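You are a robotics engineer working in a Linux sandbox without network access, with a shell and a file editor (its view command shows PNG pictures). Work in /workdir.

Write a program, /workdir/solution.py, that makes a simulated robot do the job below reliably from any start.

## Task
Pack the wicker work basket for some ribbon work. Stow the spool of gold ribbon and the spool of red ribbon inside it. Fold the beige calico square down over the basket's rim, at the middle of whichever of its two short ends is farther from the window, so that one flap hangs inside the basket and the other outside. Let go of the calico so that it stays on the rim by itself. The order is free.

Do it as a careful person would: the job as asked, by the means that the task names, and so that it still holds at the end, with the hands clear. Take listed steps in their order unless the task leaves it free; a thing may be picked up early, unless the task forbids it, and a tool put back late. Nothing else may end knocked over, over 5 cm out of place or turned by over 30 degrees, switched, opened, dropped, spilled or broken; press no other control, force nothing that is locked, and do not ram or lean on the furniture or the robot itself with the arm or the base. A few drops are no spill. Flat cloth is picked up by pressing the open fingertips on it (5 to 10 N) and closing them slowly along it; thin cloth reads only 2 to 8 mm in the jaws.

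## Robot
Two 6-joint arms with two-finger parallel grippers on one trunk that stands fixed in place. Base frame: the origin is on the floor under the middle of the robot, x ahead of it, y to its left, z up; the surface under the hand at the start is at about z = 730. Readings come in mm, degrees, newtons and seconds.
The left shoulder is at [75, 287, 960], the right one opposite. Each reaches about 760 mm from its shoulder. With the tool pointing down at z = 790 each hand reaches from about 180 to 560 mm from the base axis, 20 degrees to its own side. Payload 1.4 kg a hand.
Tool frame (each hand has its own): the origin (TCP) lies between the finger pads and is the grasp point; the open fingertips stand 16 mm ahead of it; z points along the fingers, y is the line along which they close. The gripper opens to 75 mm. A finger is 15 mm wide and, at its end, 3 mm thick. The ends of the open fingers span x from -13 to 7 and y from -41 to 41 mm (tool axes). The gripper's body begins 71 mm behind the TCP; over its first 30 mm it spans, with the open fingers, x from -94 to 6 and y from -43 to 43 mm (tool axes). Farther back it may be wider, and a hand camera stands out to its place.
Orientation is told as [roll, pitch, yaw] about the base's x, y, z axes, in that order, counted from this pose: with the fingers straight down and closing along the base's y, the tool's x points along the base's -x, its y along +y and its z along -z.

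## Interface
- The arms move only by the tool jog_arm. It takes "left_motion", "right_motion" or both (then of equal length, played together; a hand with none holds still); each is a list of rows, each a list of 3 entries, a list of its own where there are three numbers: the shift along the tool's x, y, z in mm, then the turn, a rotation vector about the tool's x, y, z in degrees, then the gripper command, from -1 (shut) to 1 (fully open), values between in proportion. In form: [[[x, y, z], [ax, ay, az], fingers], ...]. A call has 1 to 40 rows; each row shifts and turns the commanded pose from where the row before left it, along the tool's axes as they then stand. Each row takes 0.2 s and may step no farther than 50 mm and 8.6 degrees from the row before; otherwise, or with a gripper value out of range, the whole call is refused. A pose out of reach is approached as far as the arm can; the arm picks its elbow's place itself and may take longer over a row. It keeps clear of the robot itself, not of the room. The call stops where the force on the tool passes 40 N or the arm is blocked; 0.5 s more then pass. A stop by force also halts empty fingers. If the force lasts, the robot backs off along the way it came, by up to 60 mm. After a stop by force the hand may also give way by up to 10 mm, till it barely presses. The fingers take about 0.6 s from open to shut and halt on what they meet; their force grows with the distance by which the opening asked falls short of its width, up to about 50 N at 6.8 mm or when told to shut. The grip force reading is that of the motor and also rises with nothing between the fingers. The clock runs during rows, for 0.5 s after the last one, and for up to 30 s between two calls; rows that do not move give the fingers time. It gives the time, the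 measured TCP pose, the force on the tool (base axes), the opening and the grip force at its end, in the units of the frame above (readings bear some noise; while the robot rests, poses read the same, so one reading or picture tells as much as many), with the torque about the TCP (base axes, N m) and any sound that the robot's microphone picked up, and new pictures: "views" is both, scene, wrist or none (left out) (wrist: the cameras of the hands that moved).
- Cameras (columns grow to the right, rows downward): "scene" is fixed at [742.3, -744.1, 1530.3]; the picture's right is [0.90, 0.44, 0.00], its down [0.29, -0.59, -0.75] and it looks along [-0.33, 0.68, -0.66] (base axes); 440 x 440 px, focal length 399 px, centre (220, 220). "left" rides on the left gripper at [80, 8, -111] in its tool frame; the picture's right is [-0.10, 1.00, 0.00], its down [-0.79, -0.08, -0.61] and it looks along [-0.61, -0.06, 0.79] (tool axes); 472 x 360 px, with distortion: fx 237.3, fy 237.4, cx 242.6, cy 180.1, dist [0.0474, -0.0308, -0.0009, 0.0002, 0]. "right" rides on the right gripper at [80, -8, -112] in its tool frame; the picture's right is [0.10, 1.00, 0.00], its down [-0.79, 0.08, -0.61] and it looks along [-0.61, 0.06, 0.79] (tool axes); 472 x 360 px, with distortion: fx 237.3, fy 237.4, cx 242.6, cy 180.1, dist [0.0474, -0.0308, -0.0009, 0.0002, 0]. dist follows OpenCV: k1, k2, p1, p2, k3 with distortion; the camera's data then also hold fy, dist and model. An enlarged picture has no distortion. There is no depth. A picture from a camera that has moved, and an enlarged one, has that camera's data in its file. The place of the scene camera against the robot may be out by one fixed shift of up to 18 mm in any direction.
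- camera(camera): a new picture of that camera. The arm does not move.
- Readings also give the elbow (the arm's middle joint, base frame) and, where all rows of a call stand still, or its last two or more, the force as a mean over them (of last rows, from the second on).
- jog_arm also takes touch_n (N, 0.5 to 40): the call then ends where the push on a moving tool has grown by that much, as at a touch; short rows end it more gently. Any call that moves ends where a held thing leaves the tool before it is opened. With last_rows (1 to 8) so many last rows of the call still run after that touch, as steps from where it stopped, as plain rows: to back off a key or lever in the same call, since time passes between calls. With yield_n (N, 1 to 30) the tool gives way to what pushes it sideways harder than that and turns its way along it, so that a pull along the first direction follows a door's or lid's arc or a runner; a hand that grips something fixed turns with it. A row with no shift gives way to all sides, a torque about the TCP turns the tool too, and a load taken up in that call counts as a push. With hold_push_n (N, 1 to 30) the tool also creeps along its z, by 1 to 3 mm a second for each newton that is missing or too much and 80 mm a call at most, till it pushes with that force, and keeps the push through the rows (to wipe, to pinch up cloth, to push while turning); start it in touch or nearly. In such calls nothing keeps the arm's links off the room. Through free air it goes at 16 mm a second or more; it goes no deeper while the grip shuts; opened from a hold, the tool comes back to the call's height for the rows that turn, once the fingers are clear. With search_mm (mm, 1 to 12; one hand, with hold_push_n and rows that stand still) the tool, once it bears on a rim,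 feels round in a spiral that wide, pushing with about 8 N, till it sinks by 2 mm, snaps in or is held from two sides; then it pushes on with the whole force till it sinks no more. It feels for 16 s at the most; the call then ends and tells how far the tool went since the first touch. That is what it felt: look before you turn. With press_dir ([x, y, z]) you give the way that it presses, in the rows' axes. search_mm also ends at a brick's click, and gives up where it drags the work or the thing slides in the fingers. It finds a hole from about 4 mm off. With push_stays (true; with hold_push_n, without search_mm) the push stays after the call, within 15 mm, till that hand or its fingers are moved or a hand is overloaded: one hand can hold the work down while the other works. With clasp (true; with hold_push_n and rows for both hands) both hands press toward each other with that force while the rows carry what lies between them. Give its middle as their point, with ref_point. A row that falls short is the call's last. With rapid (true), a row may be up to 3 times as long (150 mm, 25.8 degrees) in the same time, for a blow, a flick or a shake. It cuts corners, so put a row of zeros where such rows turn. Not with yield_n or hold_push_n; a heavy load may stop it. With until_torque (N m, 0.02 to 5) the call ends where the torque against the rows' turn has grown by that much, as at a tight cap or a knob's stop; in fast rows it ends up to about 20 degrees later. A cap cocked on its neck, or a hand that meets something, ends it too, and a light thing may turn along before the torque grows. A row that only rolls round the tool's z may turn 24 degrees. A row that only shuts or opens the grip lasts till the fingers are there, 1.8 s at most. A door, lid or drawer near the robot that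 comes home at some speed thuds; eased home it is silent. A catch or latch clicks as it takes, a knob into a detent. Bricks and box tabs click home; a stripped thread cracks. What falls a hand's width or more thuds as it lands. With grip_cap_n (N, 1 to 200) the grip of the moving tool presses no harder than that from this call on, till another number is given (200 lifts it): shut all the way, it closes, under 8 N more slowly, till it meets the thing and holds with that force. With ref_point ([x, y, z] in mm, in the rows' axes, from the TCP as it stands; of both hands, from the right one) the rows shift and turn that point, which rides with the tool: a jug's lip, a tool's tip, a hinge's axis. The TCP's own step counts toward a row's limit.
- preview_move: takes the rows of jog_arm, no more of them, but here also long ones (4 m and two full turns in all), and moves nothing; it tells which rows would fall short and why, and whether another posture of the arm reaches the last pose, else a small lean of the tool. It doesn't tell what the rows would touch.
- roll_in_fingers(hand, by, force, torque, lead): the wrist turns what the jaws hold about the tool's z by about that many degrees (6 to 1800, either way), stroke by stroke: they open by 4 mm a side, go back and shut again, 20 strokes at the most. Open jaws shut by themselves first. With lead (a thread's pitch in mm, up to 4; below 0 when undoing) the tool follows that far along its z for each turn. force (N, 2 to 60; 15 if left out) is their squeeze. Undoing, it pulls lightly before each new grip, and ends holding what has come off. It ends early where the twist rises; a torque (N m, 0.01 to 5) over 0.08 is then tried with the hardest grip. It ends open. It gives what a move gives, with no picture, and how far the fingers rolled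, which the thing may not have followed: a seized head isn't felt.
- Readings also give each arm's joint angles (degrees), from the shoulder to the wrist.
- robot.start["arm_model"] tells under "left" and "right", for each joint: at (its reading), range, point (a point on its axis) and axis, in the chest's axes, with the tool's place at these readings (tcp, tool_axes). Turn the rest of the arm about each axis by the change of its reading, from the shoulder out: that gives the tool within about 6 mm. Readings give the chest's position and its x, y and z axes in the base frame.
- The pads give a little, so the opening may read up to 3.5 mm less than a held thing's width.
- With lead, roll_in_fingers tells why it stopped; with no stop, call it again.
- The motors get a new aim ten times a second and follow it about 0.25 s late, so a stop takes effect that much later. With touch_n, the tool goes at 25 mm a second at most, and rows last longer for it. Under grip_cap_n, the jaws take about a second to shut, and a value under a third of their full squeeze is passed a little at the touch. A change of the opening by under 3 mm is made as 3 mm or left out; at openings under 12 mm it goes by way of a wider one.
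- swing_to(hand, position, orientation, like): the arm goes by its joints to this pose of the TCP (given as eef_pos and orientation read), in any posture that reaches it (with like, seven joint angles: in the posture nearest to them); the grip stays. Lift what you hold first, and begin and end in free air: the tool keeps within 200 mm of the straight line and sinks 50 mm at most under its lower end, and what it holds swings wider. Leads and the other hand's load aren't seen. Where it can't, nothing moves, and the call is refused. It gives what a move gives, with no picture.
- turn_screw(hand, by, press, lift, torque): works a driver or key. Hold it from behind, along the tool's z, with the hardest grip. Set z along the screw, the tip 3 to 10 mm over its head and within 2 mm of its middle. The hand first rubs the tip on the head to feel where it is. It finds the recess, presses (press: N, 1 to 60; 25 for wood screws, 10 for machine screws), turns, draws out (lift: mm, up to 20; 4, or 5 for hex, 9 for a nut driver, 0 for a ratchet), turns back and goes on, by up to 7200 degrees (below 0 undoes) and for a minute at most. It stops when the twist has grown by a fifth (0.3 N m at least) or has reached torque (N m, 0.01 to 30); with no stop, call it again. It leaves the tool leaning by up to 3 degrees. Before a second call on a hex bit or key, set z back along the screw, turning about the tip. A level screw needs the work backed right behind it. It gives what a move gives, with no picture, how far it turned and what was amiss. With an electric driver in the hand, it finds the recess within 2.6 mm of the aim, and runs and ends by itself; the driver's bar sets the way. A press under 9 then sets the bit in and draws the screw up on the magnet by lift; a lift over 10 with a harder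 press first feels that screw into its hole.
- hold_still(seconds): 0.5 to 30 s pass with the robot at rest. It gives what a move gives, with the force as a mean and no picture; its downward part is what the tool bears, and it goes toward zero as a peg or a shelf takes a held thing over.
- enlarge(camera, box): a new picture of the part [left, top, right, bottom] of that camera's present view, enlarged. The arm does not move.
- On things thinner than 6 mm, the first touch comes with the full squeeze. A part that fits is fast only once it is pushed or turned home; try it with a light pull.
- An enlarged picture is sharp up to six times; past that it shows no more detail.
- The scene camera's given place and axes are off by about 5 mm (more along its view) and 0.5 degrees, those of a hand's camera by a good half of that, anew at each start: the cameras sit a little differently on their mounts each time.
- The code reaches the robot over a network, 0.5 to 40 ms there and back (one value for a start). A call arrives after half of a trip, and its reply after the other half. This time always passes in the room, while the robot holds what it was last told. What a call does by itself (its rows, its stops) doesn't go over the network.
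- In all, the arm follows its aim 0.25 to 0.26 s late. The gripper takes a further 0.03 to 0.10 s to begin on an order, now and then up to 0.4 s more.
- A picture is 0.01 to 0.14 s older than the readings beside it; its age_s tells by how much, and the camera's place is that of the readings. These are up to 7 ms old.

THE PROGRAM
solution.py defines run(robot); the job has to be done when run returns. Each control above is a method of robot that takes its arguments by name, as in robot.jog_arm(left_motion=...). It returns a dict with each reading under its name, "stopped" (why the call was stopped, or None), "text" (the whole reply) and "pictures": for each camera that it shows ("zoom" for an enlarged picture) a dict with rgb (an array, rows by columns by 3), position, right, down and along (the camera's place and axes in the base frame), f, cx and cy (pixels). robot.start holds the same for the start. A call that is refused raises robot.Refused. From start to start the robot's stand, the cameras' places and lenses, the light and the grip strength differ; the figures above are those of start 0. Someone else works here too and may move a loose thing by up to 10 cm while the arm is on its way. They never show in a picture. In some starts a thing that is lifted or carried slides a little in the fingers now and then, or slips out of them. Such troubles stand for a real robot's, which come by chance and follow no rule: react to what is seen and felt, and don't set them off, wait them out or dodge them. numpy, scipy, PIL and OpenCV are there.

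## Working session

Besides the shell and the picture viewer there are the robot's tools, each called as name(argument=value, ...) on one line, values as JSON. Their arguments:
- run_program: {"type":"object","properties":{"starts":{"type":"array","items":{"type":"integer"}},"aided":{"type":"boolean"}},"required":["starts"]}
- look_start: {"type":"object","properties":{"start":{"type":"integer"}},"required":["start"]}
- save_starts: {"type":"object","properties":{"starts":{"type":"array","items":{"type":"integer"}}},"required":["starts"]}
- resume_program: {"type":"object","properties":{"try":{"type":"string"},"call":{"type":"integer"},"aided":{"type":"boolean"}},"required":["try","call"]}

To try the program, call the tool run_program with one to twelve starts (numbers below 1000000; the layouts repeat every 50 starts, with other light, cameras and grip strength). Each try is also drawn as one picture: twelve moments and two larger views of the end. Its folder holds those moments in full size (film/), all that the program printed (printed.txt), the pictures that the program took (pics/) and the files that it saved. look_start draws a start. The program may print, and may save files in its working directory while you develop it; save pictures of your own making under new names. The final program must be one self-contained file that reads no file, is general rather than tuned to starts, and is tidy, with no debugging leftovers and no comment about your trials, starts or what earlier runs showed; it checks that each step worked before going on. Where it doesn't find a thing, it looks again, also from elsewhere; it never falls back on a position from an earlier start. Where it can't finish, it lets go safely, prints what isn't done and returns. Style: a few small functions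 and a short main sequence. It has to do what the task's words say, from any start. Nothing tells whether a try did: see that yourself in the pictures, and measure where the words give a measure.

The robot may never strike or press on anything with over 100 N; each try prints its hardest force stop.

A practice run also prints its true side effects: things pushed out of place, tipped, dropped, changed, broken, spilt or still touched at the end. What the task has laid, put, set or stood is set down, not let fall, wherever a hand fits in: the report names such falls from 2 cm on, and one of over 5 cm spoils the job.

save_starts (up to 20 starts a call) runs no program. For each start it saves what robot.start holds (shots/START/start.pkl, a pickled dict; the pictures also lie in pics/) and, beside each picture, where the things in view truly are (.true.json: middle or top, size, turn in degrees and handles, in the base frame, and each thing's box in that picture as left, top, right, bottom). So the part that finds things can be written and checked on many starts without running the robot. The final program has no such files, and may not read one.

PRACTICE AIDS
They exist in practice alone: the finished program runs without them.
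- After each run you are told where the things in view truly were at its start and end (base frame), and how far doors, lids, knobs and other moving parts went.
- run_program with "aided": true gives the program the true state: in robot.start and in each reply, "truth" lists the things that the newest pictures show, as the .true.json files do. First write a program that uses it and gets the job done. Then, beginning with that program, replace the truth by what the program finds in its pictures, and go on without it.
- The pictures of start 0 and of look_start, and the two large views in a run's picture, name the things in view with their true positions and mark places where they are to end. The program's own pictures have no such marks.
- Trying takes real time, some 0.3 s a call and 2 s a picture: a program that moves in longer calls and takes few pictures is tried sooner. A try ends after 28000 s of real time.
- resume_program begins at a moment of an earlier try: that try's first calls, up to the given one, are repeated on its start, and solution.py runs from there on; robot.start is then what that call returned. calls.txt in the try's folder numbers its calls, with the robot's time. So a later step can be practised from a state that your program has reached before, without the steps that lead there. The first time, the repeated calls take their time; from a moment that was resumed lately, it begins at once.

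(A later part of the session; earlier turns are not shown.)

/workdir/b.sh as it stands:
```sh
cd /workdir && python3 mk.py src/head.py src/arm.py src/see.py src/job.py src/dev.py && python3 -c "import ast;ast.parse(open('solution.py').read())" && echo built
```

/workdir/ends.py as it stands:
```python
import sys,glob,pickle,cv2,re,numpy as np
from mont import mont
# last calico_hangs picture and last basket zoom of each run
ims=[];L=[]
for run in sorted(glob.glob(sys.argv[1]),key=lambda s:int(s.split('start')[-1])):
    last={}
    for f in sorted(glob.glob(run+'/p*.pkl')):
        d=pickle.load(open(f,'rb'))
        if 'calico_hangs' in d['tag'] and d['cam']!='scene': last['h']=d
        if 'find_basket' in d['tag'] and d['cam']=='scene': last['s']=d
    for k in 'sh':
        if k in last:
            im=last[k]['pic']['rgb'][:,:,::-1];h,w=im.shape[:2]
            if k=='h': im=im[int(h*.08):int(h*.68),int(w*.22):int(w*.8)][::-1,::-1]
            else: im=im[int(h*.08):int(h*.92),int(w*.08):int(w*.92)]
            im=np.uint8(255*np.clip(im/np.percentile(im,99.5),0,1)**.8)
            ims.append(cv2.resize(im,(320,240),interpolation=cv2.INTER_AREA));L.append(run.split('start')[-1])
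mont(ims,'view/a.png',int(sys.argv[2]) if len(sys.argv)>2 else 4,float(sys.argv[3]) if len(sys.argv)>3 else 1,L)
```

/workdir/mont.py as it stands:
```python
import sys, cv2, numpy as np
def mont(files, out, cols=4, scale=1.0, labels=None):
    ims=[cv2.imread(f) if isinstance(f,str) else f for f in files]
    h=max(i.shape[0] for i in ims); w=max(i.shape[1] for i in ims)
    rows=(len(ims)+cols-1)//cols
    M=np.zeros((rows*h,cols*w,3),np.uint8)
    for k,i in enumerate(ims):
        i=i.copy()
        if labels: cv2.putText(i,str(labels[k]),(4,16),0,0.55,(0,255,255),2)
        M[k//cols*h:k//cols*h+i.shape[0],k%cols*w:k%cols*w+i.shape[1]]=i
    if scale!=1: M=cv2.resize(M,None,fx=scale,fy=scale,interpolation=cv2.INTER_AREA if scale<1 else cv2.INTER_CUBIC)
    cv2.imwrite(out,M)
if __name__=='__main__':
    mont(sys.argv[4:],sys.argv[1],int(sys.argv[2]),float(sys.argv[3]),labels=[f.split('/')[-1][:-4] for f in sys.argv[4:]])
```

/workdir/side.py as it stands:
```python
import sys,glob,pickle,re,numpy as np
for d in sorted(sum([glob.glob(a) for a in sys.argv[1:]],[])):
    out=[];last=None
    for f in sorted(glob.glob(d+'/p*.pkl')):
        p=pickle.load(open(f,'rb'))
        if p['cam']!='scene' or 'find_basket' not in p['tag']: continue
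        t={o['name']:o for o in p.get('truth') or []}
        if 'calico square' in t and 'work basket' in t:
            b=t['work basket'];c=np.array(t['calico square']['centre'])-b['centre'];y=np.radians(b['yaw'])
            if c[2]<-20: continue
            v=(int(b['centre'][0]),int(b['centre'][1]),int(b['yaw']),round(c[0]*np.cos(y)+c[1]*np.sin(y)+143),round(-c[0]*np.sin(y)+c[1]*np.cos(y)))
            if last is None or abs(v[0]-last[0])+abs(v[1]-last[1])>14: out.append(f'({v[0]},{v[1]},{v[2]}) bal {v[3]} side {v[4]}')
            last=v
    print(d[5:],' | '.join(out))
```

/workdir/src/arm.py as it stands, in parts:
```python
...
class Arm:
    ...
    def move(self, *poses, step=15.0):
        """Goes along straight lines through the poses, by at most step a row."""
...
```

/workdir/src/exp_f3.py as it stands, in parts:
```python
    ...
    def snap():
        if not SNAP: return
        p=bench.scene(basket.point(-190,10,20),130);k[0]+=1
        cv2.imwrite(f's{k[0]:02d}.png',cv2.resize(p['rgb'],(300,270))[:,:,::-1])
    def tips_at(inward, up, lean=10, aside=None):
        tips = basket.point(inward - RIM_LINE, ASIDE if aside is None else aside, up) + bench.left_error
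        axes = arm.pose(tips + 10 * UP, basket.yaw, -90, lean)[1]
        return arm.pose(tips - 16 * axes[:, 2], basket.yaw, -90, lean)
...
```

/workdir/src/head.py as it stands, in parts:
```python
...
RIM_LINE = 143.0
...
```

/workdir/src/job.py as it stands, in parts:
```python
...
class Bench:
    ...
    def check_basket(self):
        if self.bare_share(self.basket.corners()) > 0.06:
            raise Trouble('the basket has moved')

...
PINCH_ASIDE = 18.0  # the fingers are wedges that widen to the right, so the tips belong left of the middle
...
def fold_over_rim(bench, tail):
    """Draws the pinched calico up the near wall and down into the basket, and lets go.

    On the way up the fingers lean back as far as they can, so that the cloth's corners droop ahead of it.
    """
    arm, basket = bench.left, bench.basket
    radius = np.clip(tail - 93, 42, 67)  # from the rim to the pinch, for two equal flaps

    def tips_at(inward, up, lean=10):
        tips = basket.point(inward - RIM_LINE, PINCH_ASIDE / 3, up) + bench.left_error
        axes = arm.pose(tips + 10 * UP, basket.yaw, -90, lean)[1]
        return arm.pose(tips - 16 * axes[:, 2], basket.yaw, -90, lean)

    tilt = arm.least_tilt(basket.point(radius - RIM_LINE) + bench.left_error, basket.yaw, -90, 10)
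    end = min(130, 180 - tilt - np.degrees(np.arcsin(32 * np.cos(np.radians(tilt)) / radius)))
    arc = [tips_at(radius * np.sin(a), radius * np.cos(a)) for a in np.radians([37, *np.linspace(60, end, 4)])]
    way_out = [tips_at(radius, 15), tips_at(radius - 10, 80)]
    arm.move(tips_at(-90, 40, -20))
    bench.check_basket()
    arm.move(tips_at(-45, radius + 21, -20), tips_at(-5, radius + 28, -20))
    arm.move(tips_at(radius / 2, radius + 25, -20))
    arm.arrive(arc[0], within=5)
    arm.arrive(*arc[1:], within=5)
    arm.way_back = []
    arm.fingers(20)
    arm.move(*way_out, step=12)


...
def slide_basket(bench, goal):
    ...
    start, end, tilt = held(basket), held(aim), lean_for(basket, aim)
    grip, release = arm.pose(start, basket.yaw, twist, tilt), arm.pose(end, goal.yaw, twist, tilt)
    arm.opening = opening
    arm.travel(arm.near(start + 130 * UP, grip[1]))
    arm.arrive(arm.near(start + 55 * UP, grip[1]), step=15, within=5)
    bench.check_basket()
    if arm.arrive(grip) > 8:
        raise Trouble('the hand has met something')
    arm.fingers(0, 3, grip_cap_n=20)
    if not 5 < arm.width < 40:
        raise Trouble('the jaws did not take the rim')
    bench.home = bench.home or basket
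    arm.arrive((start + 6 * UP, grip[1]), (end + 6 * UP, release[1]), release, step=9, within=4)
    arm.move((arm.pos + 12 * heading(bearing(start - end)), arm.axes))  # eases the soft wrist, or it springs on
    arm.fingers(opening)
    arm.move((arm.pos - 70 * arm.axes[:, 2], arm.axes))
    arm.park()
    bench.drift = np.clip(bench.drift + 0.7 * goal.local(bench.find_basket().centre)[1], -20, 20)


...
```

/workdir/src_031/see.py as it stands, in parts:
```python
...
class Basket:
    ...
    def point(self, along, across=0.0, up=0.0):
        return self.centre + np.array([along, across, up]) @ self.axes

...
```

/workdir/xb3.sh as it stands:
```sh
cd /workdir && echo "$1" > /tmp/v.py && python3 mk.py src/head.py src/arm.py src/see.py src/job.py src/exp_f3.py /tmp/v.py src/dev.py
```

run_program(starts=[61,63,64,67], aided=true)

```text
start 61: the program ran to its end; ended at 61 s after 51 calls; force stops 0; side effects: none; picture: runs/035_start61/film.png
truly, at the start (base frame, mm): ribbon spool middle [556.0, -93.0, 765.0], turned 32.0 degrees; work basket middle [655.0, 160.0, 775.0], turned 0.0 degrees; ribbon spool middle [590.0, 15.0, 765.0], turned -90.0 degrees; calico square middle [360.0, 201.0, 731.0], its own corners [[254.0, 301.0, 731.0], [256.0, 107.0, 732.0], [453.0, 108.0, 733.0], [451.0, 301.0, 732.0]], 100% lying open; dotted lining middle [315.0, -478.0, 733.0], its own corners [[217.0, -412.0, 733.0], [318.0, -590.0, 734.0], [403.0, -521.0, 736.0], [323.0, -389.0, 746.0]], 100% lying open; woven pouch middle [343.0, -347.0, 747.0]; gold strap end middle [320.0, -238.0, 732.0]; gold strap middle [434.0, -252.0, 760.0]; flowered ribbon end middle [501.0, -418.0, 734.0]; woven pouch middle [415.0, -226.0, 748.0]; flowered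 ribbon middle [564.0, -433.0, 734.0]; leather tag middle [555.0, 344.0, 731.0], turned -82.0 degrees; crochet hook middle [510.0, -66.0, 732.0], turned -90.0 degrees; gold ribbon middle [477.0, -108.0, 731.0]
truly, at the end (base frame, mm): ribbon spool middle [556.0, -93.0, 765.0], turned 32.0 degrees; work basket middle [655.0, 160.0, 775.0], turned 0.0 degrees; ribbon spool middle [590.0, 15.0, 765.0], turned -90.0 degrees; calico square middle [513.0, 161.0, 783.0], its own corners [[477.0, 225.0, 731.0], [465.0, 107.0, 731.0], [522.0, 154.0, 780.0], [549.0, 238.0, 738.0]], 30% lying open; dotted lining middle [315.0, -478.0, 733.0], its own corners [[217.0, -412.0, 733.0], [318.0, -590.0, 734.0], [403.0, -521.0, 736.0], [323.0, -389.0, 746.0]], 100% lying open; pressing board middle [375.0, 590.0, 741.0], turned -90.0 degrees; woven pouch middle [343.0, -347.0, 747.0]; flowered ribbon end middle [501.0, -418.0, 734.0]; gold strap end middle [320.0, -238.0, 732.0]; sponge middle [-110.0, 790.0, 816.0]

start 63: the program ran to its end; ended at 67 s after 53 calls; force stops 0; side effects: none; picture: runs/035_start63/film.png
truly, at the start (base frame, mm): ribbon spool middle [556.0, -143.0, 765.0], turned 32.0 degrees; work basket middle [655.0, 110.0, 775.0], turned 0.0 degrees; ribbon spool middle [590.0, -35.0, 765.0], turned -90.0 degrees; calico square middle [360.0, 151.0, 731.0], its own corners [[254.0, 251.0, 731.0], [256.0, 57.0, 732.0], [453.0, 58.0, 733.0], [451.0, 251.0, 732.0]], 100% lying open; woven pouch middle [343.0, -397.0, 747.0]; dotted lining middle [315.0, -528.0, 733.0], its own corners [[217.0, -462.0, 733.0], [318.0, -640.0, 734.0], [403.0, -571.0, 736.0], [323.0, -439.0, 746.0]], 100% lying open; gold strap end middle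 [320.0, -288.0, 732.0]; gold strap middle [434.0, -302.0, 760.0]; woven pouch middle [415.0, -276.0, 748.0]; flowered ribbon end middle [501.0, -468.0, 734.0]; flowered ribbon middle [564.0, -483.0, 734.0]; leather tag middle [555.0, 294.0, 731.0], turned -82.0 degrees; leather tag middle [607.0, 290.0, 731.0], turned -91.0 degrees; gold ribbon middle [477.0, -158.0, 731.0]
truly, at the end (base frame, mm): ribbon spool middle [556.0, -143.0, 765.0], turned 32.0 degrees; work basket middle [655.0, 110.0, 775.0], turned 0.0 degrees; ribbon spool middle [590.0, -35.0, 765.0], turned -90.0 degrees; calico square middle [509.0, 111.0, 782.0], its own corners [[467.0, 188.0, 731.0], [461.0, 51.0, 731.0], [520.0, 106.0, 791.0], [549.0, 189.0, 747.0]], 27% lying open; dotted lining middle [315.0, -528.0, 733.0], its own corners [[217.0, -462.0, 733.0], [318.0, -640.0, 734.0], [403.0, -571.0, 736.0], [323.0, -439.0, 746.0]], 100% lying open; pressing board middle [375.0, 540.0, 741.0], turned -90.0 degrees; woven pouch middle [343.0, -397.0, 747.0]; gold strap end middle [320.0, -288.0, 732.0]; sponge middle [-110.0, 740.0, 816.0]; flowered ribbon end middle [501.0, -468.0, 734.0]; gold strap middle [434.0, -302.0, 760.0]; woven pouch middle [415.0, -276.0, 748.0]; iron heat dial middle [400.0, 890.0, 817.0], turned to 0.0 degrees (shut 0.0, open 270.0)
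truly, parts that move: iron heat dial turns from 0 (shut) to 270 (open) degrees: 0 at the start, 0 to 0 on the way, 0 at the end

start 64: the program ran to its end; ended at 62 s after 48 calls; force stops 0; side effects: none; picture: runs/035_start64/film.png
truly, at the start (base frame, mm): ribbon spool middle [556.0, -193.0, 765.0], turned 32.0 degrees; work basket middle [655.0, 60.0, 775.0], turned 0.0 degrees; ribbon spool middle [590.0, -85.0, 765.0], turned -90.0 degrees; calico square middle [360.0, 101.0, 731.0], its own corners [[254.0, 201.0, 731.0], [256.0, 7.0, 732.0], [453.0, 8.0, 733.0], [451.0, 201.0, 732.0]], 100% lying open; woven pouch middle [343.0, -447.0, 747.0]; dotted lining middle [315.0, -578.0, 733.0], its own corners [[217.0, -512.0, 733.0], [318.0, -690.0, 734.0], [403.0, -621.0, 736.0], [323.0, -489.0, 746.0]], 100% lying open; gold strap end middle [320.0, -338.0, 732.0]; gold strap middle [434.0, -352.0, 760.0]; woven pouch middle [415.0, -326.0, 748.0]; flowered ribbon end middle [501.0, -518.0, 734.0]; leather tag middle [555.0, 244.0, 731.0], turned -82.0 degrees; flowered ribbon middle [564.0, -533.0, 734.0]
truly, at the end (base frame, mm): ribbon spool middle [556.0, -193.0, 765.0], turned 32.0 degrees; work basket middle [655.0, 60.0, 775.0], turned 0.0 degrees; ribbon spool middle [590.0, -85.0, 765.0], turned -90.0 degrees; calico square middle [512.0, 79.0, 782.0], its own corners [[523.0, 180.0, 738.0], [449.0, 18.0, 732.0], [515.0, 86.0, 814.0], [569.0, 132.0, 738.0]], 28% lying open; dotted lining middle [315.0, -578.0, 733.0], its own corners [[217.0, -512.0, 733.0], [318.0, -690.0, 734.0], [403.0, -621.0, 736.0], [323.0, -489.0, 746.0]], 100% lying open; pressing board middle [375.0, 490.0, 741.0], turned -90.0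 degrees; woven pouch middle [343.0, -447.0, 747.0]; gold strap end middle [320.0, -338.0, 732.0]; sponge middle [-110.0, 690.0, 816.0]; gold strap middle [434.0, -352.0, 760.0]; iron heat dial middle [400.0, 840.0, 817.0], turned to 0.0 degrees (shut 0.0, open 270.0); woven pouch middle [415.0, -326.0, 748.0]; iron middle [385.0, 840.0, 814.0], turned 0.0 degrees; heatproof iron rest middle [385.0, 840.0, 734.0], turned -90.0 degrees
truly, parts that move: iron heat dial turns from 0 (shut) to 270 (open) degrees: 0 at the start, 0 to 0 on the way, 0 at the end

start 67: the program ran to its end; ended at 61 s after 53 calls; force stops 0; side effects: none; picture: runs/035_start67/film.png
truly, at the start (base frame, mm): ribbon spool middle [556.0, -93.0, 765.0], turned 32.0 degrees; work basket middle [655.0, 160.0, 775.0], turned 0.0 degrees; ribbon spool middle [590.0, 15.0, 765.0], turned -90.0 degrees; calico square middle [360.0, 201.0, 731.0], its own corners [[254.0, 301.0, 731.0], [256.0, 107.0, 732.0], [453.0, 108.0, 733.0], [451.0, 301.0, 732.0]], 100% lying open; dotted lining middle [315.0, -478.0, 733.0], its own corners [[217.0, -412.0, 733.0], [318.0, -590.0, 734.0], [403.0, -521.0, 736.0], [323.0, -389.0, 746.0]], 100% lying open; woven pouch middle [343.0, -347.0, 747.0]; gold strap end middle [320.0, -238.0, 732.0]; gold strap middle [434.0, -252.0, 760.0]; flowered ribbon end middle [501.0, -417.0, 734.0]; woven pouch middle [415.0, -226.0, 748.0]; flowered ribbon middle [564.0, -433.0, 734.0]; leather tag middle [555.0, 344.0, 731.0], turned -82.0 degrees; crochet hook middle [510.0, -66.0, 732.0], turned -90.0 degrees; gold ribbon middle [477.0, -108.0, 731.0]
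truly, at the end (base frame, mm): ribbon spool middle [556.0, -93.0, 765.0], turned 32.0 degrees; work basket middle [655.0, 160.0, 775.0], turned 0.0 degrees; ribbon spool middle [590.0, 15.0, 765.0], turned -90.0 degrees; calico square middle [520.0, 154.0, 782.0], its own corners [[491.0, 240.0, 743.0], [491.0, 89.0, 732.0], [559.0, 78.0, 771.0], [565.0, 238.0, 739.0]], 35% lying open; dotted lining middle [315.0, -478.0, 733.0], its own corners [[217.0, -412.0, 733.0], [318.0, -590.0, 734.0], [403.0, -521.0, 736.0], [323.0, -389.0, 746.0]], 100% lying open; pressing board middle [375.0, 590.0, 741.0], turned -90.0 degrees; woven pouch middle [343.0, -347.0, 747.0]; sponge middle [-110.0, 790.0, 816.0]; flowered ribbon end middle [501.0, -417.0, 734.0]; gold strap end middle [320.0, -238.0, 732.0]
```

```bash
cd /workdir; python3 ends.py 'runs/035_*' 4 1.05; python3 bal2.py 'runs/035_*'; cp view/a.png view/a1.png;  python3 ends.py 'runs/03[12]_*' 6 0.7
```

```text
035_start61 655 160 tail 156 r 68 f 162 bal 1 side 1 [(27, 85, 10), (40, 48, 10), (51, -47, 10)] left 67
035_start63 655 110 tail 174 r 70 f 166 bal -3 side 1 [(21, 87, 16), (33, 59, 16), (46, -40, 12)] left 85
035_start64 655 60 tail 153 r 65 f 130 bal 0 side 19 [(27, 78, 20), (42, 57, 21), (53, -33, 18)] left 71
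035_start67 655 160 tail 172 r 70 f 86 bal 8 side -6 [(37, 89, 15), (52, 59, 15), (63, -40, 12)] left 76
```

View /workdir/view/a1.png

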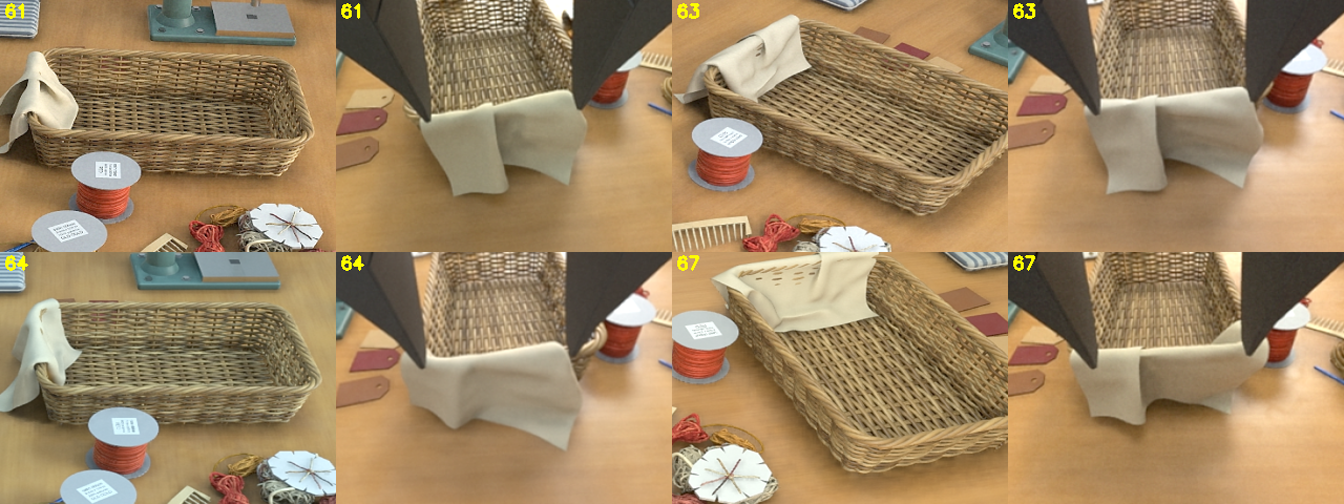

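View /workdir/view/a.png

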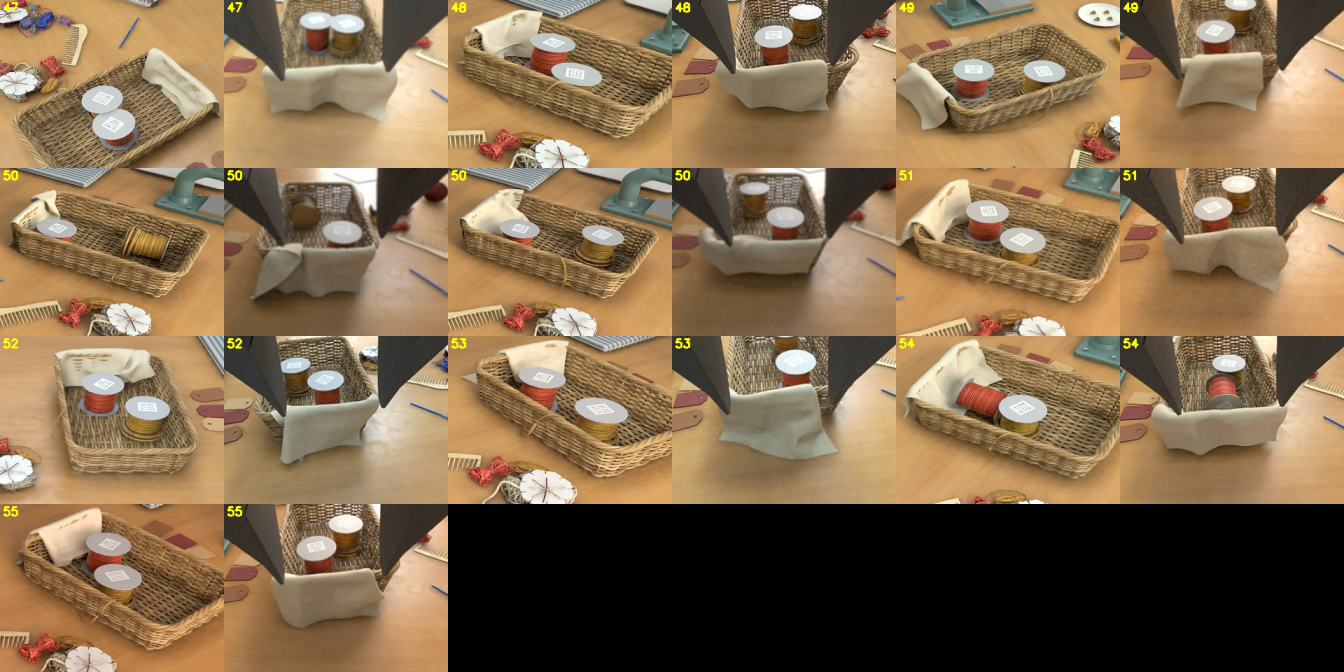

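```bash
cd /workdir; cat >> src/exp_f3.py <<'EOF'
def split18(arm,tips_at,radius,snap,bench):
    arm.move(tips_at(-90, 40,-20,18))
    bench.check_basket()
    arm.move(tips_at(-45, radius + 21, -20,18), tips_at(-5, radius + 28, -20,18));snap()
    arm.move(tips_at(radius / 2, radius + 25, -20,18));snap()
EOF
bash xb3.sh "CARRY=split18"
```

```text
(no output)
```

run_program(starts=[61,63,64,67], aided=true)

```text
start 61: the program ran to its end; ended at 70 s after 50 calls; force stops 0; side effects: none; picture: runs/036_start61/film.png
truly, at the start (base frame, mm): ribbon spool middle [556.0, -93.0, 765.0], turned 32.0 degrees; work basket middle [655.0, 160.0, 775.0], turned 0.0 degrees; ribbon spool middle [590.0, 15.0, 765.0], turned -90.0 degrees; calico square middle [360.0, 201.0, 731.0], its own corners [[254.0, 301.0, 731.0], [256.0, 107.0, 732.0], [453.0, 108.0, 733.0], [451.0, 301.0, 732.0]], 100% lying open; dotted lining middle [315.0, -478.0, 733.0], its own corners [[217.0, -412.0, 733.0], [318.0, -590.0, 734.0], [403.0, -521.0, 736.0], [323.0, -389.0, 746.0]], 100% lying open; woven pouch middle [343.0, -347.0, 747.0]; gold strap end middle [320.0, -238.0, 732.0]; gold strap middle [434.0, -252.0, 760.0]; flowered ribbon end middle [501.0, -418.0, 734.0]; woven pouch middle [415.0, -226.0, 748.0]; flowered ribbon middle [564.0, -433.0, 734.0]; leather tag middle [555.0, 344.0, 731.0], turned -82.0 degrees; crochet hook middle [510.0, -66.0, 732.0], turned -90.0 degrees; gold ribbon middle [477.0, -108.0, 731.0]
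truly, at the end (base frame, mm): ribbon spool middle [556.0, -93.0, 765.0], turned 32.0 degrees; work basket middle [655.0, 160.0, 775.0], turned 0.0 degrees; ribbon spool middle [590.0, 15.0, 765.0], turned -90.0 degrees; calico square middle [515.0, 170.0, 781.0], its own corners [[516.0, 277.0, 742.0], [466.0, 97.0, 731.0], [523.0, 149.0, 771.0], [570.0, 236.0, 739.0]], 29% lying open; dotted lining middle [315.0, -478.0, 733.0], its own corners [[217.0, -412.0, 733.0], [318.0, -590.0, 734.0], [403.0, -521.0, 736.0], [323.0, -389.0, 746.0]], 100% lying open; pressing board middle [375.0, 590.0, 741.0], turned -90.0 degrees; woven pouch middle [343.0, -347.0, 747.0]; flowered ribbon end middle [501.0, -418.0, 734.0]; gold strap end middle [320.0, -238.0, 732.0]; sponge middle [-110.0, 790.0, 816.0]

start 63: the program ran to its end; ended at 63 s after 53 calls; force stops 0; side effects: none; picture: runs/036_start63/film.png
truly, at the start (base frame, mm): ribbon spool middle [556.0, -143.0, 765.0], turned 32.0 degrees; work basket middle [655.0, 110.0, 775.0], turned 0.0 degrees; ribbon spool middle [590.0, -35.0, 765.0], turned -90.0 degrees; calico square middle [360.0, 151.0, 731.0], its own corners [[254.0, 251.0, 731.0], [256.0, 57.0, 732.0], [453.0, 58.0, 733.0], [451.0, 251.0, 732.0]], 100% lying open; woven pouch middle [343.0, -397.0, 747.0]; dotted lining middle [315.0, -528.0, 733.0], its own corners [[217.0, -462.0, 733.0], [318.0, -640.0, 734.0], [403.0, -571.0, 736.0], [323.0, -439.0, 746.0]], 100% lying open; gold strap end middle [320.0, -288.0, 732.0]; gold strap middle [434.0, -302.0, 760.0]; woven pouch middle [415.0, -276.0, 748.0]; flowered ribbon end middle [501.0, -468.0, 734.0]; flowered ribbon middle [564.0, -483.0, 734.0];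 leather tag middle [555.0, 294.0, 731.0], turned -82.0 degrees; leather tag middle [607.0, 290.0, 731.0], turned -91.0 degrees; gold ribbon middle [477.0, -158.0, 731.0]
truly, at the end (base frame, mm): ribbon spool middle [556.0, -143.0, 765.0], turned 32.0 degrees; work basket middle [655.0, 110.0, 775.0], turned 0.0 degrees; ribbon spool middle [590.0, -35.0, 765.0], turned -90.0 degrees; calico square middle [514.0, 114.0, 781.0], its own corners [[515.0, 150.0, 731.0], [465.0, 61.0, 733.0], [525.0, 43.0, 767.0], [546.0, 133.0, 740.0]], 27% lying open; dotted lining middle [315.0, -528.0, 733.0], its own corners [[217.0, -462.0, 733.0], [318.0, -640.0, 734.0], [403.0, -571.0, 736.0], [323.0, -439.0, 746.0]], 100% lying open; pressing board middle [375.0, 540.0, 741.0], turned -90.0 degrees; woven pouch middle [343.0, -397.0, 747.0]; gold strap end middle [320.0, -288.0, 732.0]; sponge middle [-110.0, 740.0, 816.0]; flowered ribbon end middle [501.0, -468.0, 734.0]; gold strap middle [434.0, -302.0, 760.0]; woven pouch middle [415.0, -276.0, 748.0]
truly, parts that move: iron heat dial turns from 0 (shut) to 270 (open) degrees: 0 at the start, 0 to 0 on the way, 0 at the end

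start 64: the program ran to its end; ended at 66 s after 49 calls; force stops 0; side effects: none; picture: runs/036_start64/film.png
truly, at the start (base frame, mm): ribbon spool middle [556.0, -193.0, 765.0], turned 32.0 degrees; work basket middle [655.0, 60.0, 775.0], turned 0.0 degrees; ribbon spool middle [590.0, -85.0, 765.0], turned -90.0 degrees; calico square middle [360.0, 101.0, 731.0], its own corners [[254.0, 201.0, 731.0], [256.0, 7.0, 732.0], [453.0, 8.0, 733.0], [451.0, 201.0, 732.0]], 100% lying open; woven pouch middle [343.0, -447.0, 747.0]; dotted lining middle [315.0, -578.0, 733.0], its own corners [[217.0, -512.0, 733.0], [318.0, -690.0, 734.0], [403.0, -621.0, 736.0], [323.0, -489.0, 746.0]], 100% lying open; gold strap end middle [320.0, -338.0, 732.0]; gold strap middle [434.0, -352.0, 760.0]; woven pouch middle [415.0, -326.0, 748.0]; flowered ribbon end middle [501.0, -518.0, 734.0]; leather tag middle [555.0, 244.0, 731.0], turned -82.0 degrees; flowered ribbon middle [564.0, -533.0, 734.0]
truly, at the end (base frame, mm): ribbon spool middle [556.0, -193.0, 765.0], turned 32.0 degrees; work basket middle [655.0, 60.0, 775.0], turned 0.0 degrees; ribbon spool middle [590.0, -85.0, 765.0], turned -90.0 degrees; calico square middle [513.0, 80.0, 783.0], its own corners [[516.0, 128.0, 743.0], [451.0, 25.0, 732.0], [522.0, 78.0, 793.0], [565.0, 124.0, 738.0]], 30% lying open; dotted lining middle [315.0, -578.0, 733.0], its own corners [[217.0, -512.0, 733.0], [318.0, -690.0, 734.0], [403.0, -621.0, 736.0], [323.0, -489.0, 746.0]], 100% lying open; pressing board middle [375.0, 490.0, 741.0], turned -90.0 degrees; woven pouch middle [343.0, -447.0, 747.0]; gold strap end middle [320.0, -338.0, 732.0]; sponge middle [-110.0, 690.0,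 816.0]; gold strap middle [434.0, -352.0, 760.0]; iron heat dial middle [400.0, 840.0, 817.0], turned to 0.0 degrees (shut 0.0, open 270.0); woven pouch middle [415.0, -326.0, 748.0]; iron middle [385.0, 840.0, 814.0], turned 0.0 degrees; heatproof iron rest middle [385.0, 840.0, 734.0], turned -90.0 degrees
truly, parts that move: iron heat dial turns from 0 (shut) to 270 (open) degrees: 0 at the start, 0 to 0 on the way, 0 at the end

start 67: the program ran to its end; ended at 64 s after 54 calls; force stops 0; side effects: none; picture: runs/036_start67/film.png
truly, at the start (base frame, mm): ribbon spool middle [556.0, -93.0, 765.0], turned 32.0 degrees; work basket middle [655.0, 160.0, 775.0], turned 0.0 degrees; ribbon spool middle [590.0, 15.0, 765.0], turned -90.0 degrees; calico square middle [360.0, 201.0, 731.0], its own corners [[254.0, 301.0, 731.0], [256.0, 107.0, 732.0], [453.0, 108.0, 733.0], [451.0, 301.0, 732.0]], 100% lying open; dotted lining middle [315.0, -478.0, 733.0], its own corners [[217.0, -412.0, 733.0], [318.0, -590.0, 734.0], [403.0, -521.0, 736.0], [323.0, -389.0, 746.0]], 100% lying open; woven pouch middle [343.0, -347.0, 747.0]; gold strap end middle [320.0, -238.0, 732.0]; gold strap middle [434.0, -252.0, 760.0]; flowered ribbon end middle [501.0, -417.0, 734.0]; woven pouch middle [415.0, -226.0, 748.0]; flowered ribbon middle [564.0, -433.0, 734.0]; leather tag middle [555.0, 344.0, 731.0], turned -82.0 degrees; crochet hook middle [510.0, -66.0, 732.0], turned -90.0 degrees; gold ribbon middle [477.0, -108.0, 731.0]
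truly, at the end (base frame, mm): ribbon spool middle [556.0, -93.0, 765.0], turned 32.0 degrees; work basket middle [655.0, 160.0, 775.0], turned 0.0 degrees; ribbon spool middle [590.0, 15.0, 765.0], turned -90.0 degrees; calico square middle [521.0, 155.0, 781.0], its own corners [[511.0, 238.0, 743.0], [479.0, 93.0, 731.0], [564.0, 82.0, 755.0], [566.0, 238.0, 739.0]], 36% lying open; dotted lining middle [315.0, -478.0, 733.0], its own corners [[217.0, -412.0, 733.0], [318.0, -590.0, 734.0], [403.0, -521.0, 736.0], [323.0, -389.0, 746.0]], 100% lying open; pressing board middle [375.0, 590.0, 741.0], turned -90.0 degrees; woven pouch middle [343.0, -347.0, 747.0]; sponge middle [-110.0, 790.0, 816.0]; flowered ribbon end middle [501.0, -417.0, 734.0]; gold strap end middle [320.0, -238.0, 732.0]
```

```bash
cd /workdir; python3 ends.py 'runs/036_*' 4 1.05; python3 bal2.py 'runs/036_*'
```

```text
036_start61 655 160 tail 156 r 68 f 110 bal 3 side 10 [(-6, 89, 3), (44, 60, 11), (47, -47, 9)] left 67
036_start63 655 110 tail 173 r 70 f 138 bal 2 side 4 [(-21, 82, 6), (36, 64, 16), (42, -42, 11)] left 89
036_start64 655 60 tail 154 r 66 f 150 bal 1 side 20 [(-6, 78, 12), (44, 62, 22), (51, -36, 18)] left 76
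036_start67 655 160 tail 171 r 70 f 106 bal 9 side -5 [(-5, 88, 5), (50, 56, 15), (64, -36, 12)] left 83
```

View /workdir/view/a.png

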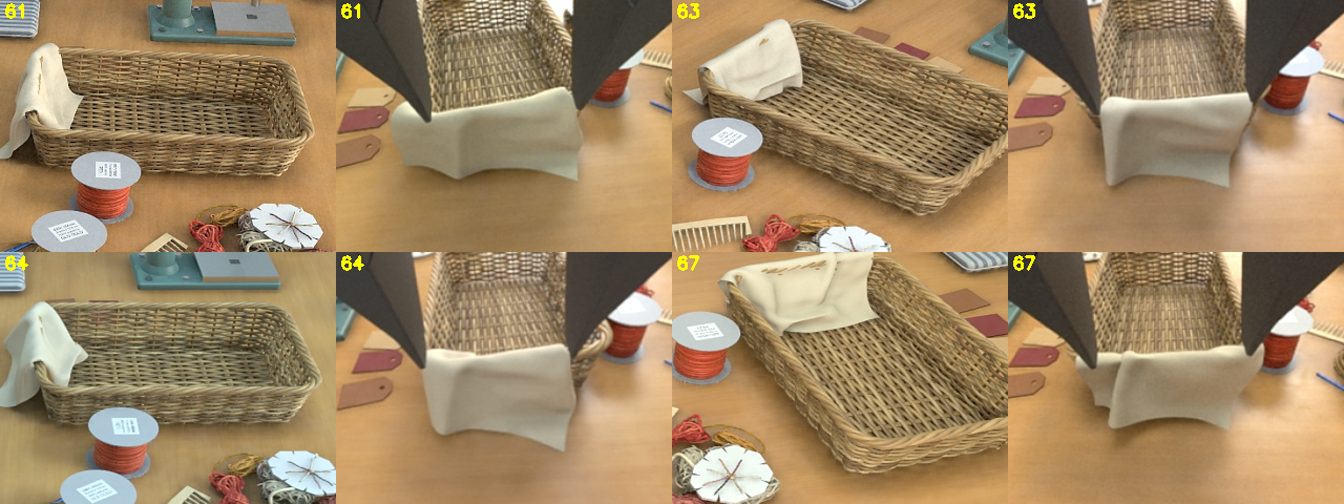

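```bash
cd /workdir; python3 - <<'EOF'
s=open('src/job.py').read()
s=s.replace('''    def tips_at(inward, up, lean=10):
        tips = basket.point(inward - RIM_LINE, PINCH_ASIDE / 3, up) + bench.left_error
''','''    def tips_at(inward, up, lean=10, aside=PINCH_ASIDE / 3):
        tips = basket.point(inward - RIM_LINE, aside, up) + bench.left_error
''')
s=s.replace('''    arm.move(tips_at(-90, 40, -20))
    bench.check_basket()
    arm.move(tips_at(-45, radius + 21, -20), tips_at(-5, radius + 28, -20))
    arm.move(tips_at(radius / 2, radius + 25, -20))
''','''    way_up = [tips_at(inward, up, -20, PINCH_ASIDE)
              for inward, up in ((-90, 40), (-45, radius + 21), (-5, radius + 28), (radius / 2, radius + 25))]
    arm.move(way_up[0])
    bench.check_basket()
    arm.move(*way_up[1:3])
    arm.move(way_up[3])
''')
open('src/job.py','w').write(s)
EOF
python3 side.py 'runs/034_*' 'runs/033_*' 'runs/032_*'; grep -n 'slide_basket' runs/034_start60/log.txt | cut -c1-230
```

```text
032_start50 (705,60,0) bal 21 side 2 | (461,81,3) bal 13 side 19 | (701,62,1) bal 20 side 18
032_start51 (655,110,0) bal 8 side 22 | (444,157,1) bal -1 side 15 | (654,101,2) bal 1 side 11
032_start52 (653,59,0) bal 4 side -1 | (445,83,-5) bal 2 side 0 | (637,60,-4) bal 2 side 0
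032_start53 (605,160,0) bal -1 side 28 | (463,195,-2) bal -5 side 29 | (601,149,-2) bal -7 side 26
032_start54 (705,110,0) bal 14 side 11 | (478,120,0) bal 8 side 14 | (704,120,-1) bal 12 side 5
032_start55 (655,160,0) bal 2 side 21 | (440,178,2) bal 2 side 21 | (658,151,3) bal 2 side 19
033_start50 (704,60,0) bal 6 side -5 | (456,80,0) bal -1 side 10 | (696,88,3) bal 1 side -3 | (697,59,0) bal 1 side -24
033_start54 (705,110,0) bal 8 side -5 | (474,121,-1) bal 5 side -1 | (709,102,0) bal 4 side 2
033_start56 (703,59,0) bal -1 side 9 | (483,78,-4) bal 0 side 9 | (701,55,-5) bal 0 side 8
033_start57 (655,110,0) bal 5 side 11 | (453,141,-1) bal 4 side 4 | (657,98,-1) bal 2 side 4
034_start58 (655,60,0) bal 11 side 4 | (458,82,-3) bal 7 side 6 | (655,66,-2) bal 9 side 3
034_start59 (605,160,0) bal 12 side 7 | (455,180,2) bal 8 side 6 | (614,162,3) bal 8 side 4
034_start60 (705,110,0) bal -5 side 17 | (478,104,-2) bal -3 side 24 | (706,90,-2) bal -11 side 32
034_start61 (655,160,0) bal 1 side 3 | (456,147,-4) bal -2 side 11 | (440,158,-5) bal 0 side 7 | (653,145,-5) bal 0 side 12
034_start62 (700,57,-1) bal 12 side 2 | (488,89,1) bal 5 side 8 | (474,121,0) bal 5 side 5 | (707,73,0) bal 8 side -13
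034_start63 (655,110,0) bal -3 side 5 | (460,153,1) bal 0 side -6 | (644,106,2) bal -2 side -17
034_start64 (655,60,0) bal 1 side 12 | (445,96,-1) bal 1 side 12 | (655,47,-2) bal -3 side 9
034_start65 (605,160,0) bal 14 side -16 | (449,187,-3) bal 9 side -15 | (608,159,-3) bal 10 side -28
034_start66 (705,110,0) bal 3 side 1 | (467,117,0) bal 3 side 4 | (696,114,0) bal 2 side -1
034_start67 (655,160,0) bal 11 side -9 | (520,207,2) bal 4 side -19 | (655,158,6) bal 5 side -25
90:57 move<travel<slide_basket<bring_basket l t 80.6 n 17 [524.1, 135.1, 933.7] [14.1, -0.1, -90.7] F [-9.2, 5.1, -4.0] w 64.0 0.1 q [26, 44, 0, 55, 67, 95, -65]  
91:58 move<arrive<slide_basket<bring_basket l t 82.3 n 6 [550.2, 123.0, 868.9] [13.6, 0.1, -90.8] F [-0.3, -0.1, 0.0] w 64.0 0.1 q [26, 54, 0, 52, 61, 95, -65]  
92:59 move<arrive<slide_basket<bring_basket l t 83.1 n 1 [553.4, 120.2, 864.2] [14.3, 0.0, -91.5] F [1.5, 0.2, 1.8] w 64.0 0.0 q [26, 54, 0, 53, 59, 95, -65]  
93:60    pic 29 scene scene<bare_share<_bs2<check_basket<slide_basket
95:61 move<arrive<slide_basket<bring_basket l t 84.9 n 6 [560.7, 118.6, 806.5] [13.8, 0.3, -91.6] F [-1.4, -0.2, 0.2] w 64.0 0.1 q [26, 60, 0, 55, 52, 95, -66]  
96:62 fingers<slide_basket<bring_basket<stow_spool l t 88.8 n 3 [562.3, 118.5, 804.3] [14.4, 0.2, -90.8] F [-4.9, 1.7, 0.6] w 10.2 24.7 q [26, 60, 0, 55, 51, 96, -65]  
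97:63 move<arrive<slide_basket<bring_basket l t 95.4 n 30 [324.5, 118.6, 811.7] [13.9, -0.5, -91.1] F [3.8, -2.1, 1.0] w 10.2 24.7 q [44, 19, 0, 124, 25, 99, -47]  
98:64 move<arrive<slide_basket<bring_basket l t 96.1 n 1 [322.9, 118.2, 811.4] [14.4, -0.4, -90.5] F [1.1, 1.3, 1.7] w 10.2 23.8 q [45, 19, 0, 124, 25, 99, -46]  
99:65 move<slide_basket<bring_basket<stow_spool l t 96.9 n 1 [326.7, 121.3, 810.3] [13.6, 0.3, -90.7] F [-5.2, 2.7, 1.9] w 10.2 24.3 q [44, 20, 0, 123, 26, 99, -47]  
100:66 fingers<slide_basket<bring_basket<stow_spool l t 98.2 n 2 [326.5, 121.8, 807.4] [13.4, 0.7, -91.1] F [-2.1, 0.9, -0.4] w 64.0 0.1 q [44, 21, 0, 123, 26, 99, -47]  
101:67 move<slide_basket<bring_basket<stow_spool l t 99.8 n 5 [309.0, 123.1, 868.8] [12.5, 1.1, -91.1] F [0.9, 0.4, -1.9] w 64.0 0.1 q [46, 11, 0, 119, 41, 99, -45]  
102:68 move<park<slide_basket<bring_basket l t 101.1 n 4 [308.4, 124.7, 928.9] [12.5, 1.1, -91.1] F [-0.2, 2.0, -3.0] w 64.0 0.2 q [46, 6, 0, 110, 54, 99, -45]  
103:69 move<travel<park<slide_basket l t 104.5 n 14 [191.2, 544.7, 998.6] [-0.5, -0.6, 19.9] F [1.5, 1.4, -0.4] w 74.9 0.1 q [-56, 8, 0, 91, 80, 89, -37]  
104:70    pic 30 scene scene<search<find_basket<slide_basket<bring_basket
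106:71    pic 31 scene scene<search<find_basket<slide_basket<bring_basket
218:144 move<travel<slide_basket<return_basket l t 211.5 n 16 [326.2, 123.5, 941.6] [12.9, -0.6, -91.1] F [-4.0, 4.3, -3.0] w 63.7 0.0 q [43, 7, 0, 106, 56, 98, -48]  
219:145 move<arrive<slide_basket<return_basket l t 213.3 n 6 [327.5, 116.2, 866.8] [13.5, -0.6, -92.2] F [0.7, 0.2, 1.5] w 63.7 0.1 q [44, 13, 0, 117, 38, 98, -48]  
220:146 move<arrive<slide_basket<return_basket l t 214.0 n 1 [325.4, 119.3, 863.4] [13.1, 0.0, -92.0] F [0.2, -0.1, 3.3] w 63.7 0.0 q [44, 13, 0, 118, 38, 98, -48]  
221:147    pic 57 scene scene<bare_share<_bs2<check_basket<slide_basket
223:148 move<arrive<slide_basket<return_basket l t 215.8 n 6 [323.7, 121.8, 807.7] [13.1, 0.1, -92.0] F [-0.1, -1.0, 2.3] w 63.7 0.1 q [44, 20, 0, 124, 25, 98, -48]  
224:149 fingers<slide_basket<return_basket<attempt l t 219.6 n 3 [323.9, 123.6, 805.6] [13.2, 0.6, -91.4] F [-1.3, 0.1, 0.7] w 10.2 26.3 q [44, 20, 0, 124, 25, 99, -47]  
225:150 move<arrive<slide_basket<return_basket l t 226.1 n 30 [561.0, 119.7, 815.0] [13.6, 0.8, -91.8] F [-12.3, 5.7, 1.7] w 10.2 27.0 q [26, 60, 0, 53, 54, 96, -66]  
226:151 move<arrive<slide_basket<return_basket l t 226.9 n 1 [566.0, 119.2, 814.0] [13.5, 0.3, -91.5] F [-13.2, 5.7, 3.0] w 10.2 27.1 q [25, 61, 0, 50, 55, 95, -66]  
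227:152 move<arrive<slide_basket<return_basket l t 227.7 n 1 [566.5, 118.9, 813.5] [13.9, 0.1, -91.5] F [5.8, -5.1, 6.8] w 10.2 26.2 q [25, 61, 0, 51, 54, 95, -66]  
228:153 move<arrive<slide_basket<return_basket l t 228.4 n 1 [565.7, 119.5, 811.9] [13.8, -0.2, -91.3] F [-3.1, 0.5, 4.7] w 10.2 27.7 q [25, 61, 0, 52, 53, 95, -66]  
229:154 move<slide_basket<return_basket<attempt l t 229.2 n 1 [564.5, 119.5, 812.5] [15.5, -1.1, -91.3] F [8.8, -5.0, 6.9] w 10.2 25.8 q [25, 58, 0, 58, 49, 95, -66]  
230:155 fingers<slide_basket<return_basket<attempt l t 230.5 n 2 [545.4, 125.2, 789.3] [11.2, -0.3, -90.8] F [-0.7, -0.8, 0.6] w 64.3 0.1 q [25, 59, 0, 60, 49, 94, -65]  
231:156 move<slide_basket<return_basket<attempt l t 232.1 n 5 [532.4, 128.6, 846.0] [9.8, 0.2, -90.4] F [0.0, -1.1, -2.0] w 64.3 0.1 q [25, 53, 0, 58, 59, 94, -64]  
232:157 move<park<slide_basket<return_basket l t 233.6 n 5 [512.1, 137.6, 929.5] [9.8, 0.1, -90.3] F [4.9, -2.0, -1.0] w 64.3 0.0 q [26, 45, 0, 53, 72, 94, -64]  
233:158 move<travel<park<slide_basket l t 237.4 n 16 [190.2, 546.7, 999.8] [-0.6, -0.7, 19.5] F [0.8, -0.8, 0.1] w 74.9 0.0 q [-57, 8, 0, 90, 80, 89, -37]  
234:159    pic 58 scene scene<search<find_basket<slide_basket<return_basket
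236:160    pic 59 scene scene<search<find_basket<slide_basket<return_basket
```

```bash
cd /workdir; sed -i 's/arm.fingers(0, 3, grip_cap_n=20)/arm.fingers(0, 3, grip_cap_n=40)/; s/release, step=9, within=4)/release, step=9, within=7)/' src/job.py; grep -n 'grip_cap_n\|step=9' src/job.py; bash b.sh
```

```text
273:    arm.fingers(0, 3, grip_cap_n=40)
277:    arm.arrive((start + 6 * UP, grip[1]), (end + 6 * UP, release[1]), release, step=9, within=7)
452:    arm.fingers(0, 5, grip_cap_n=16)
built
```

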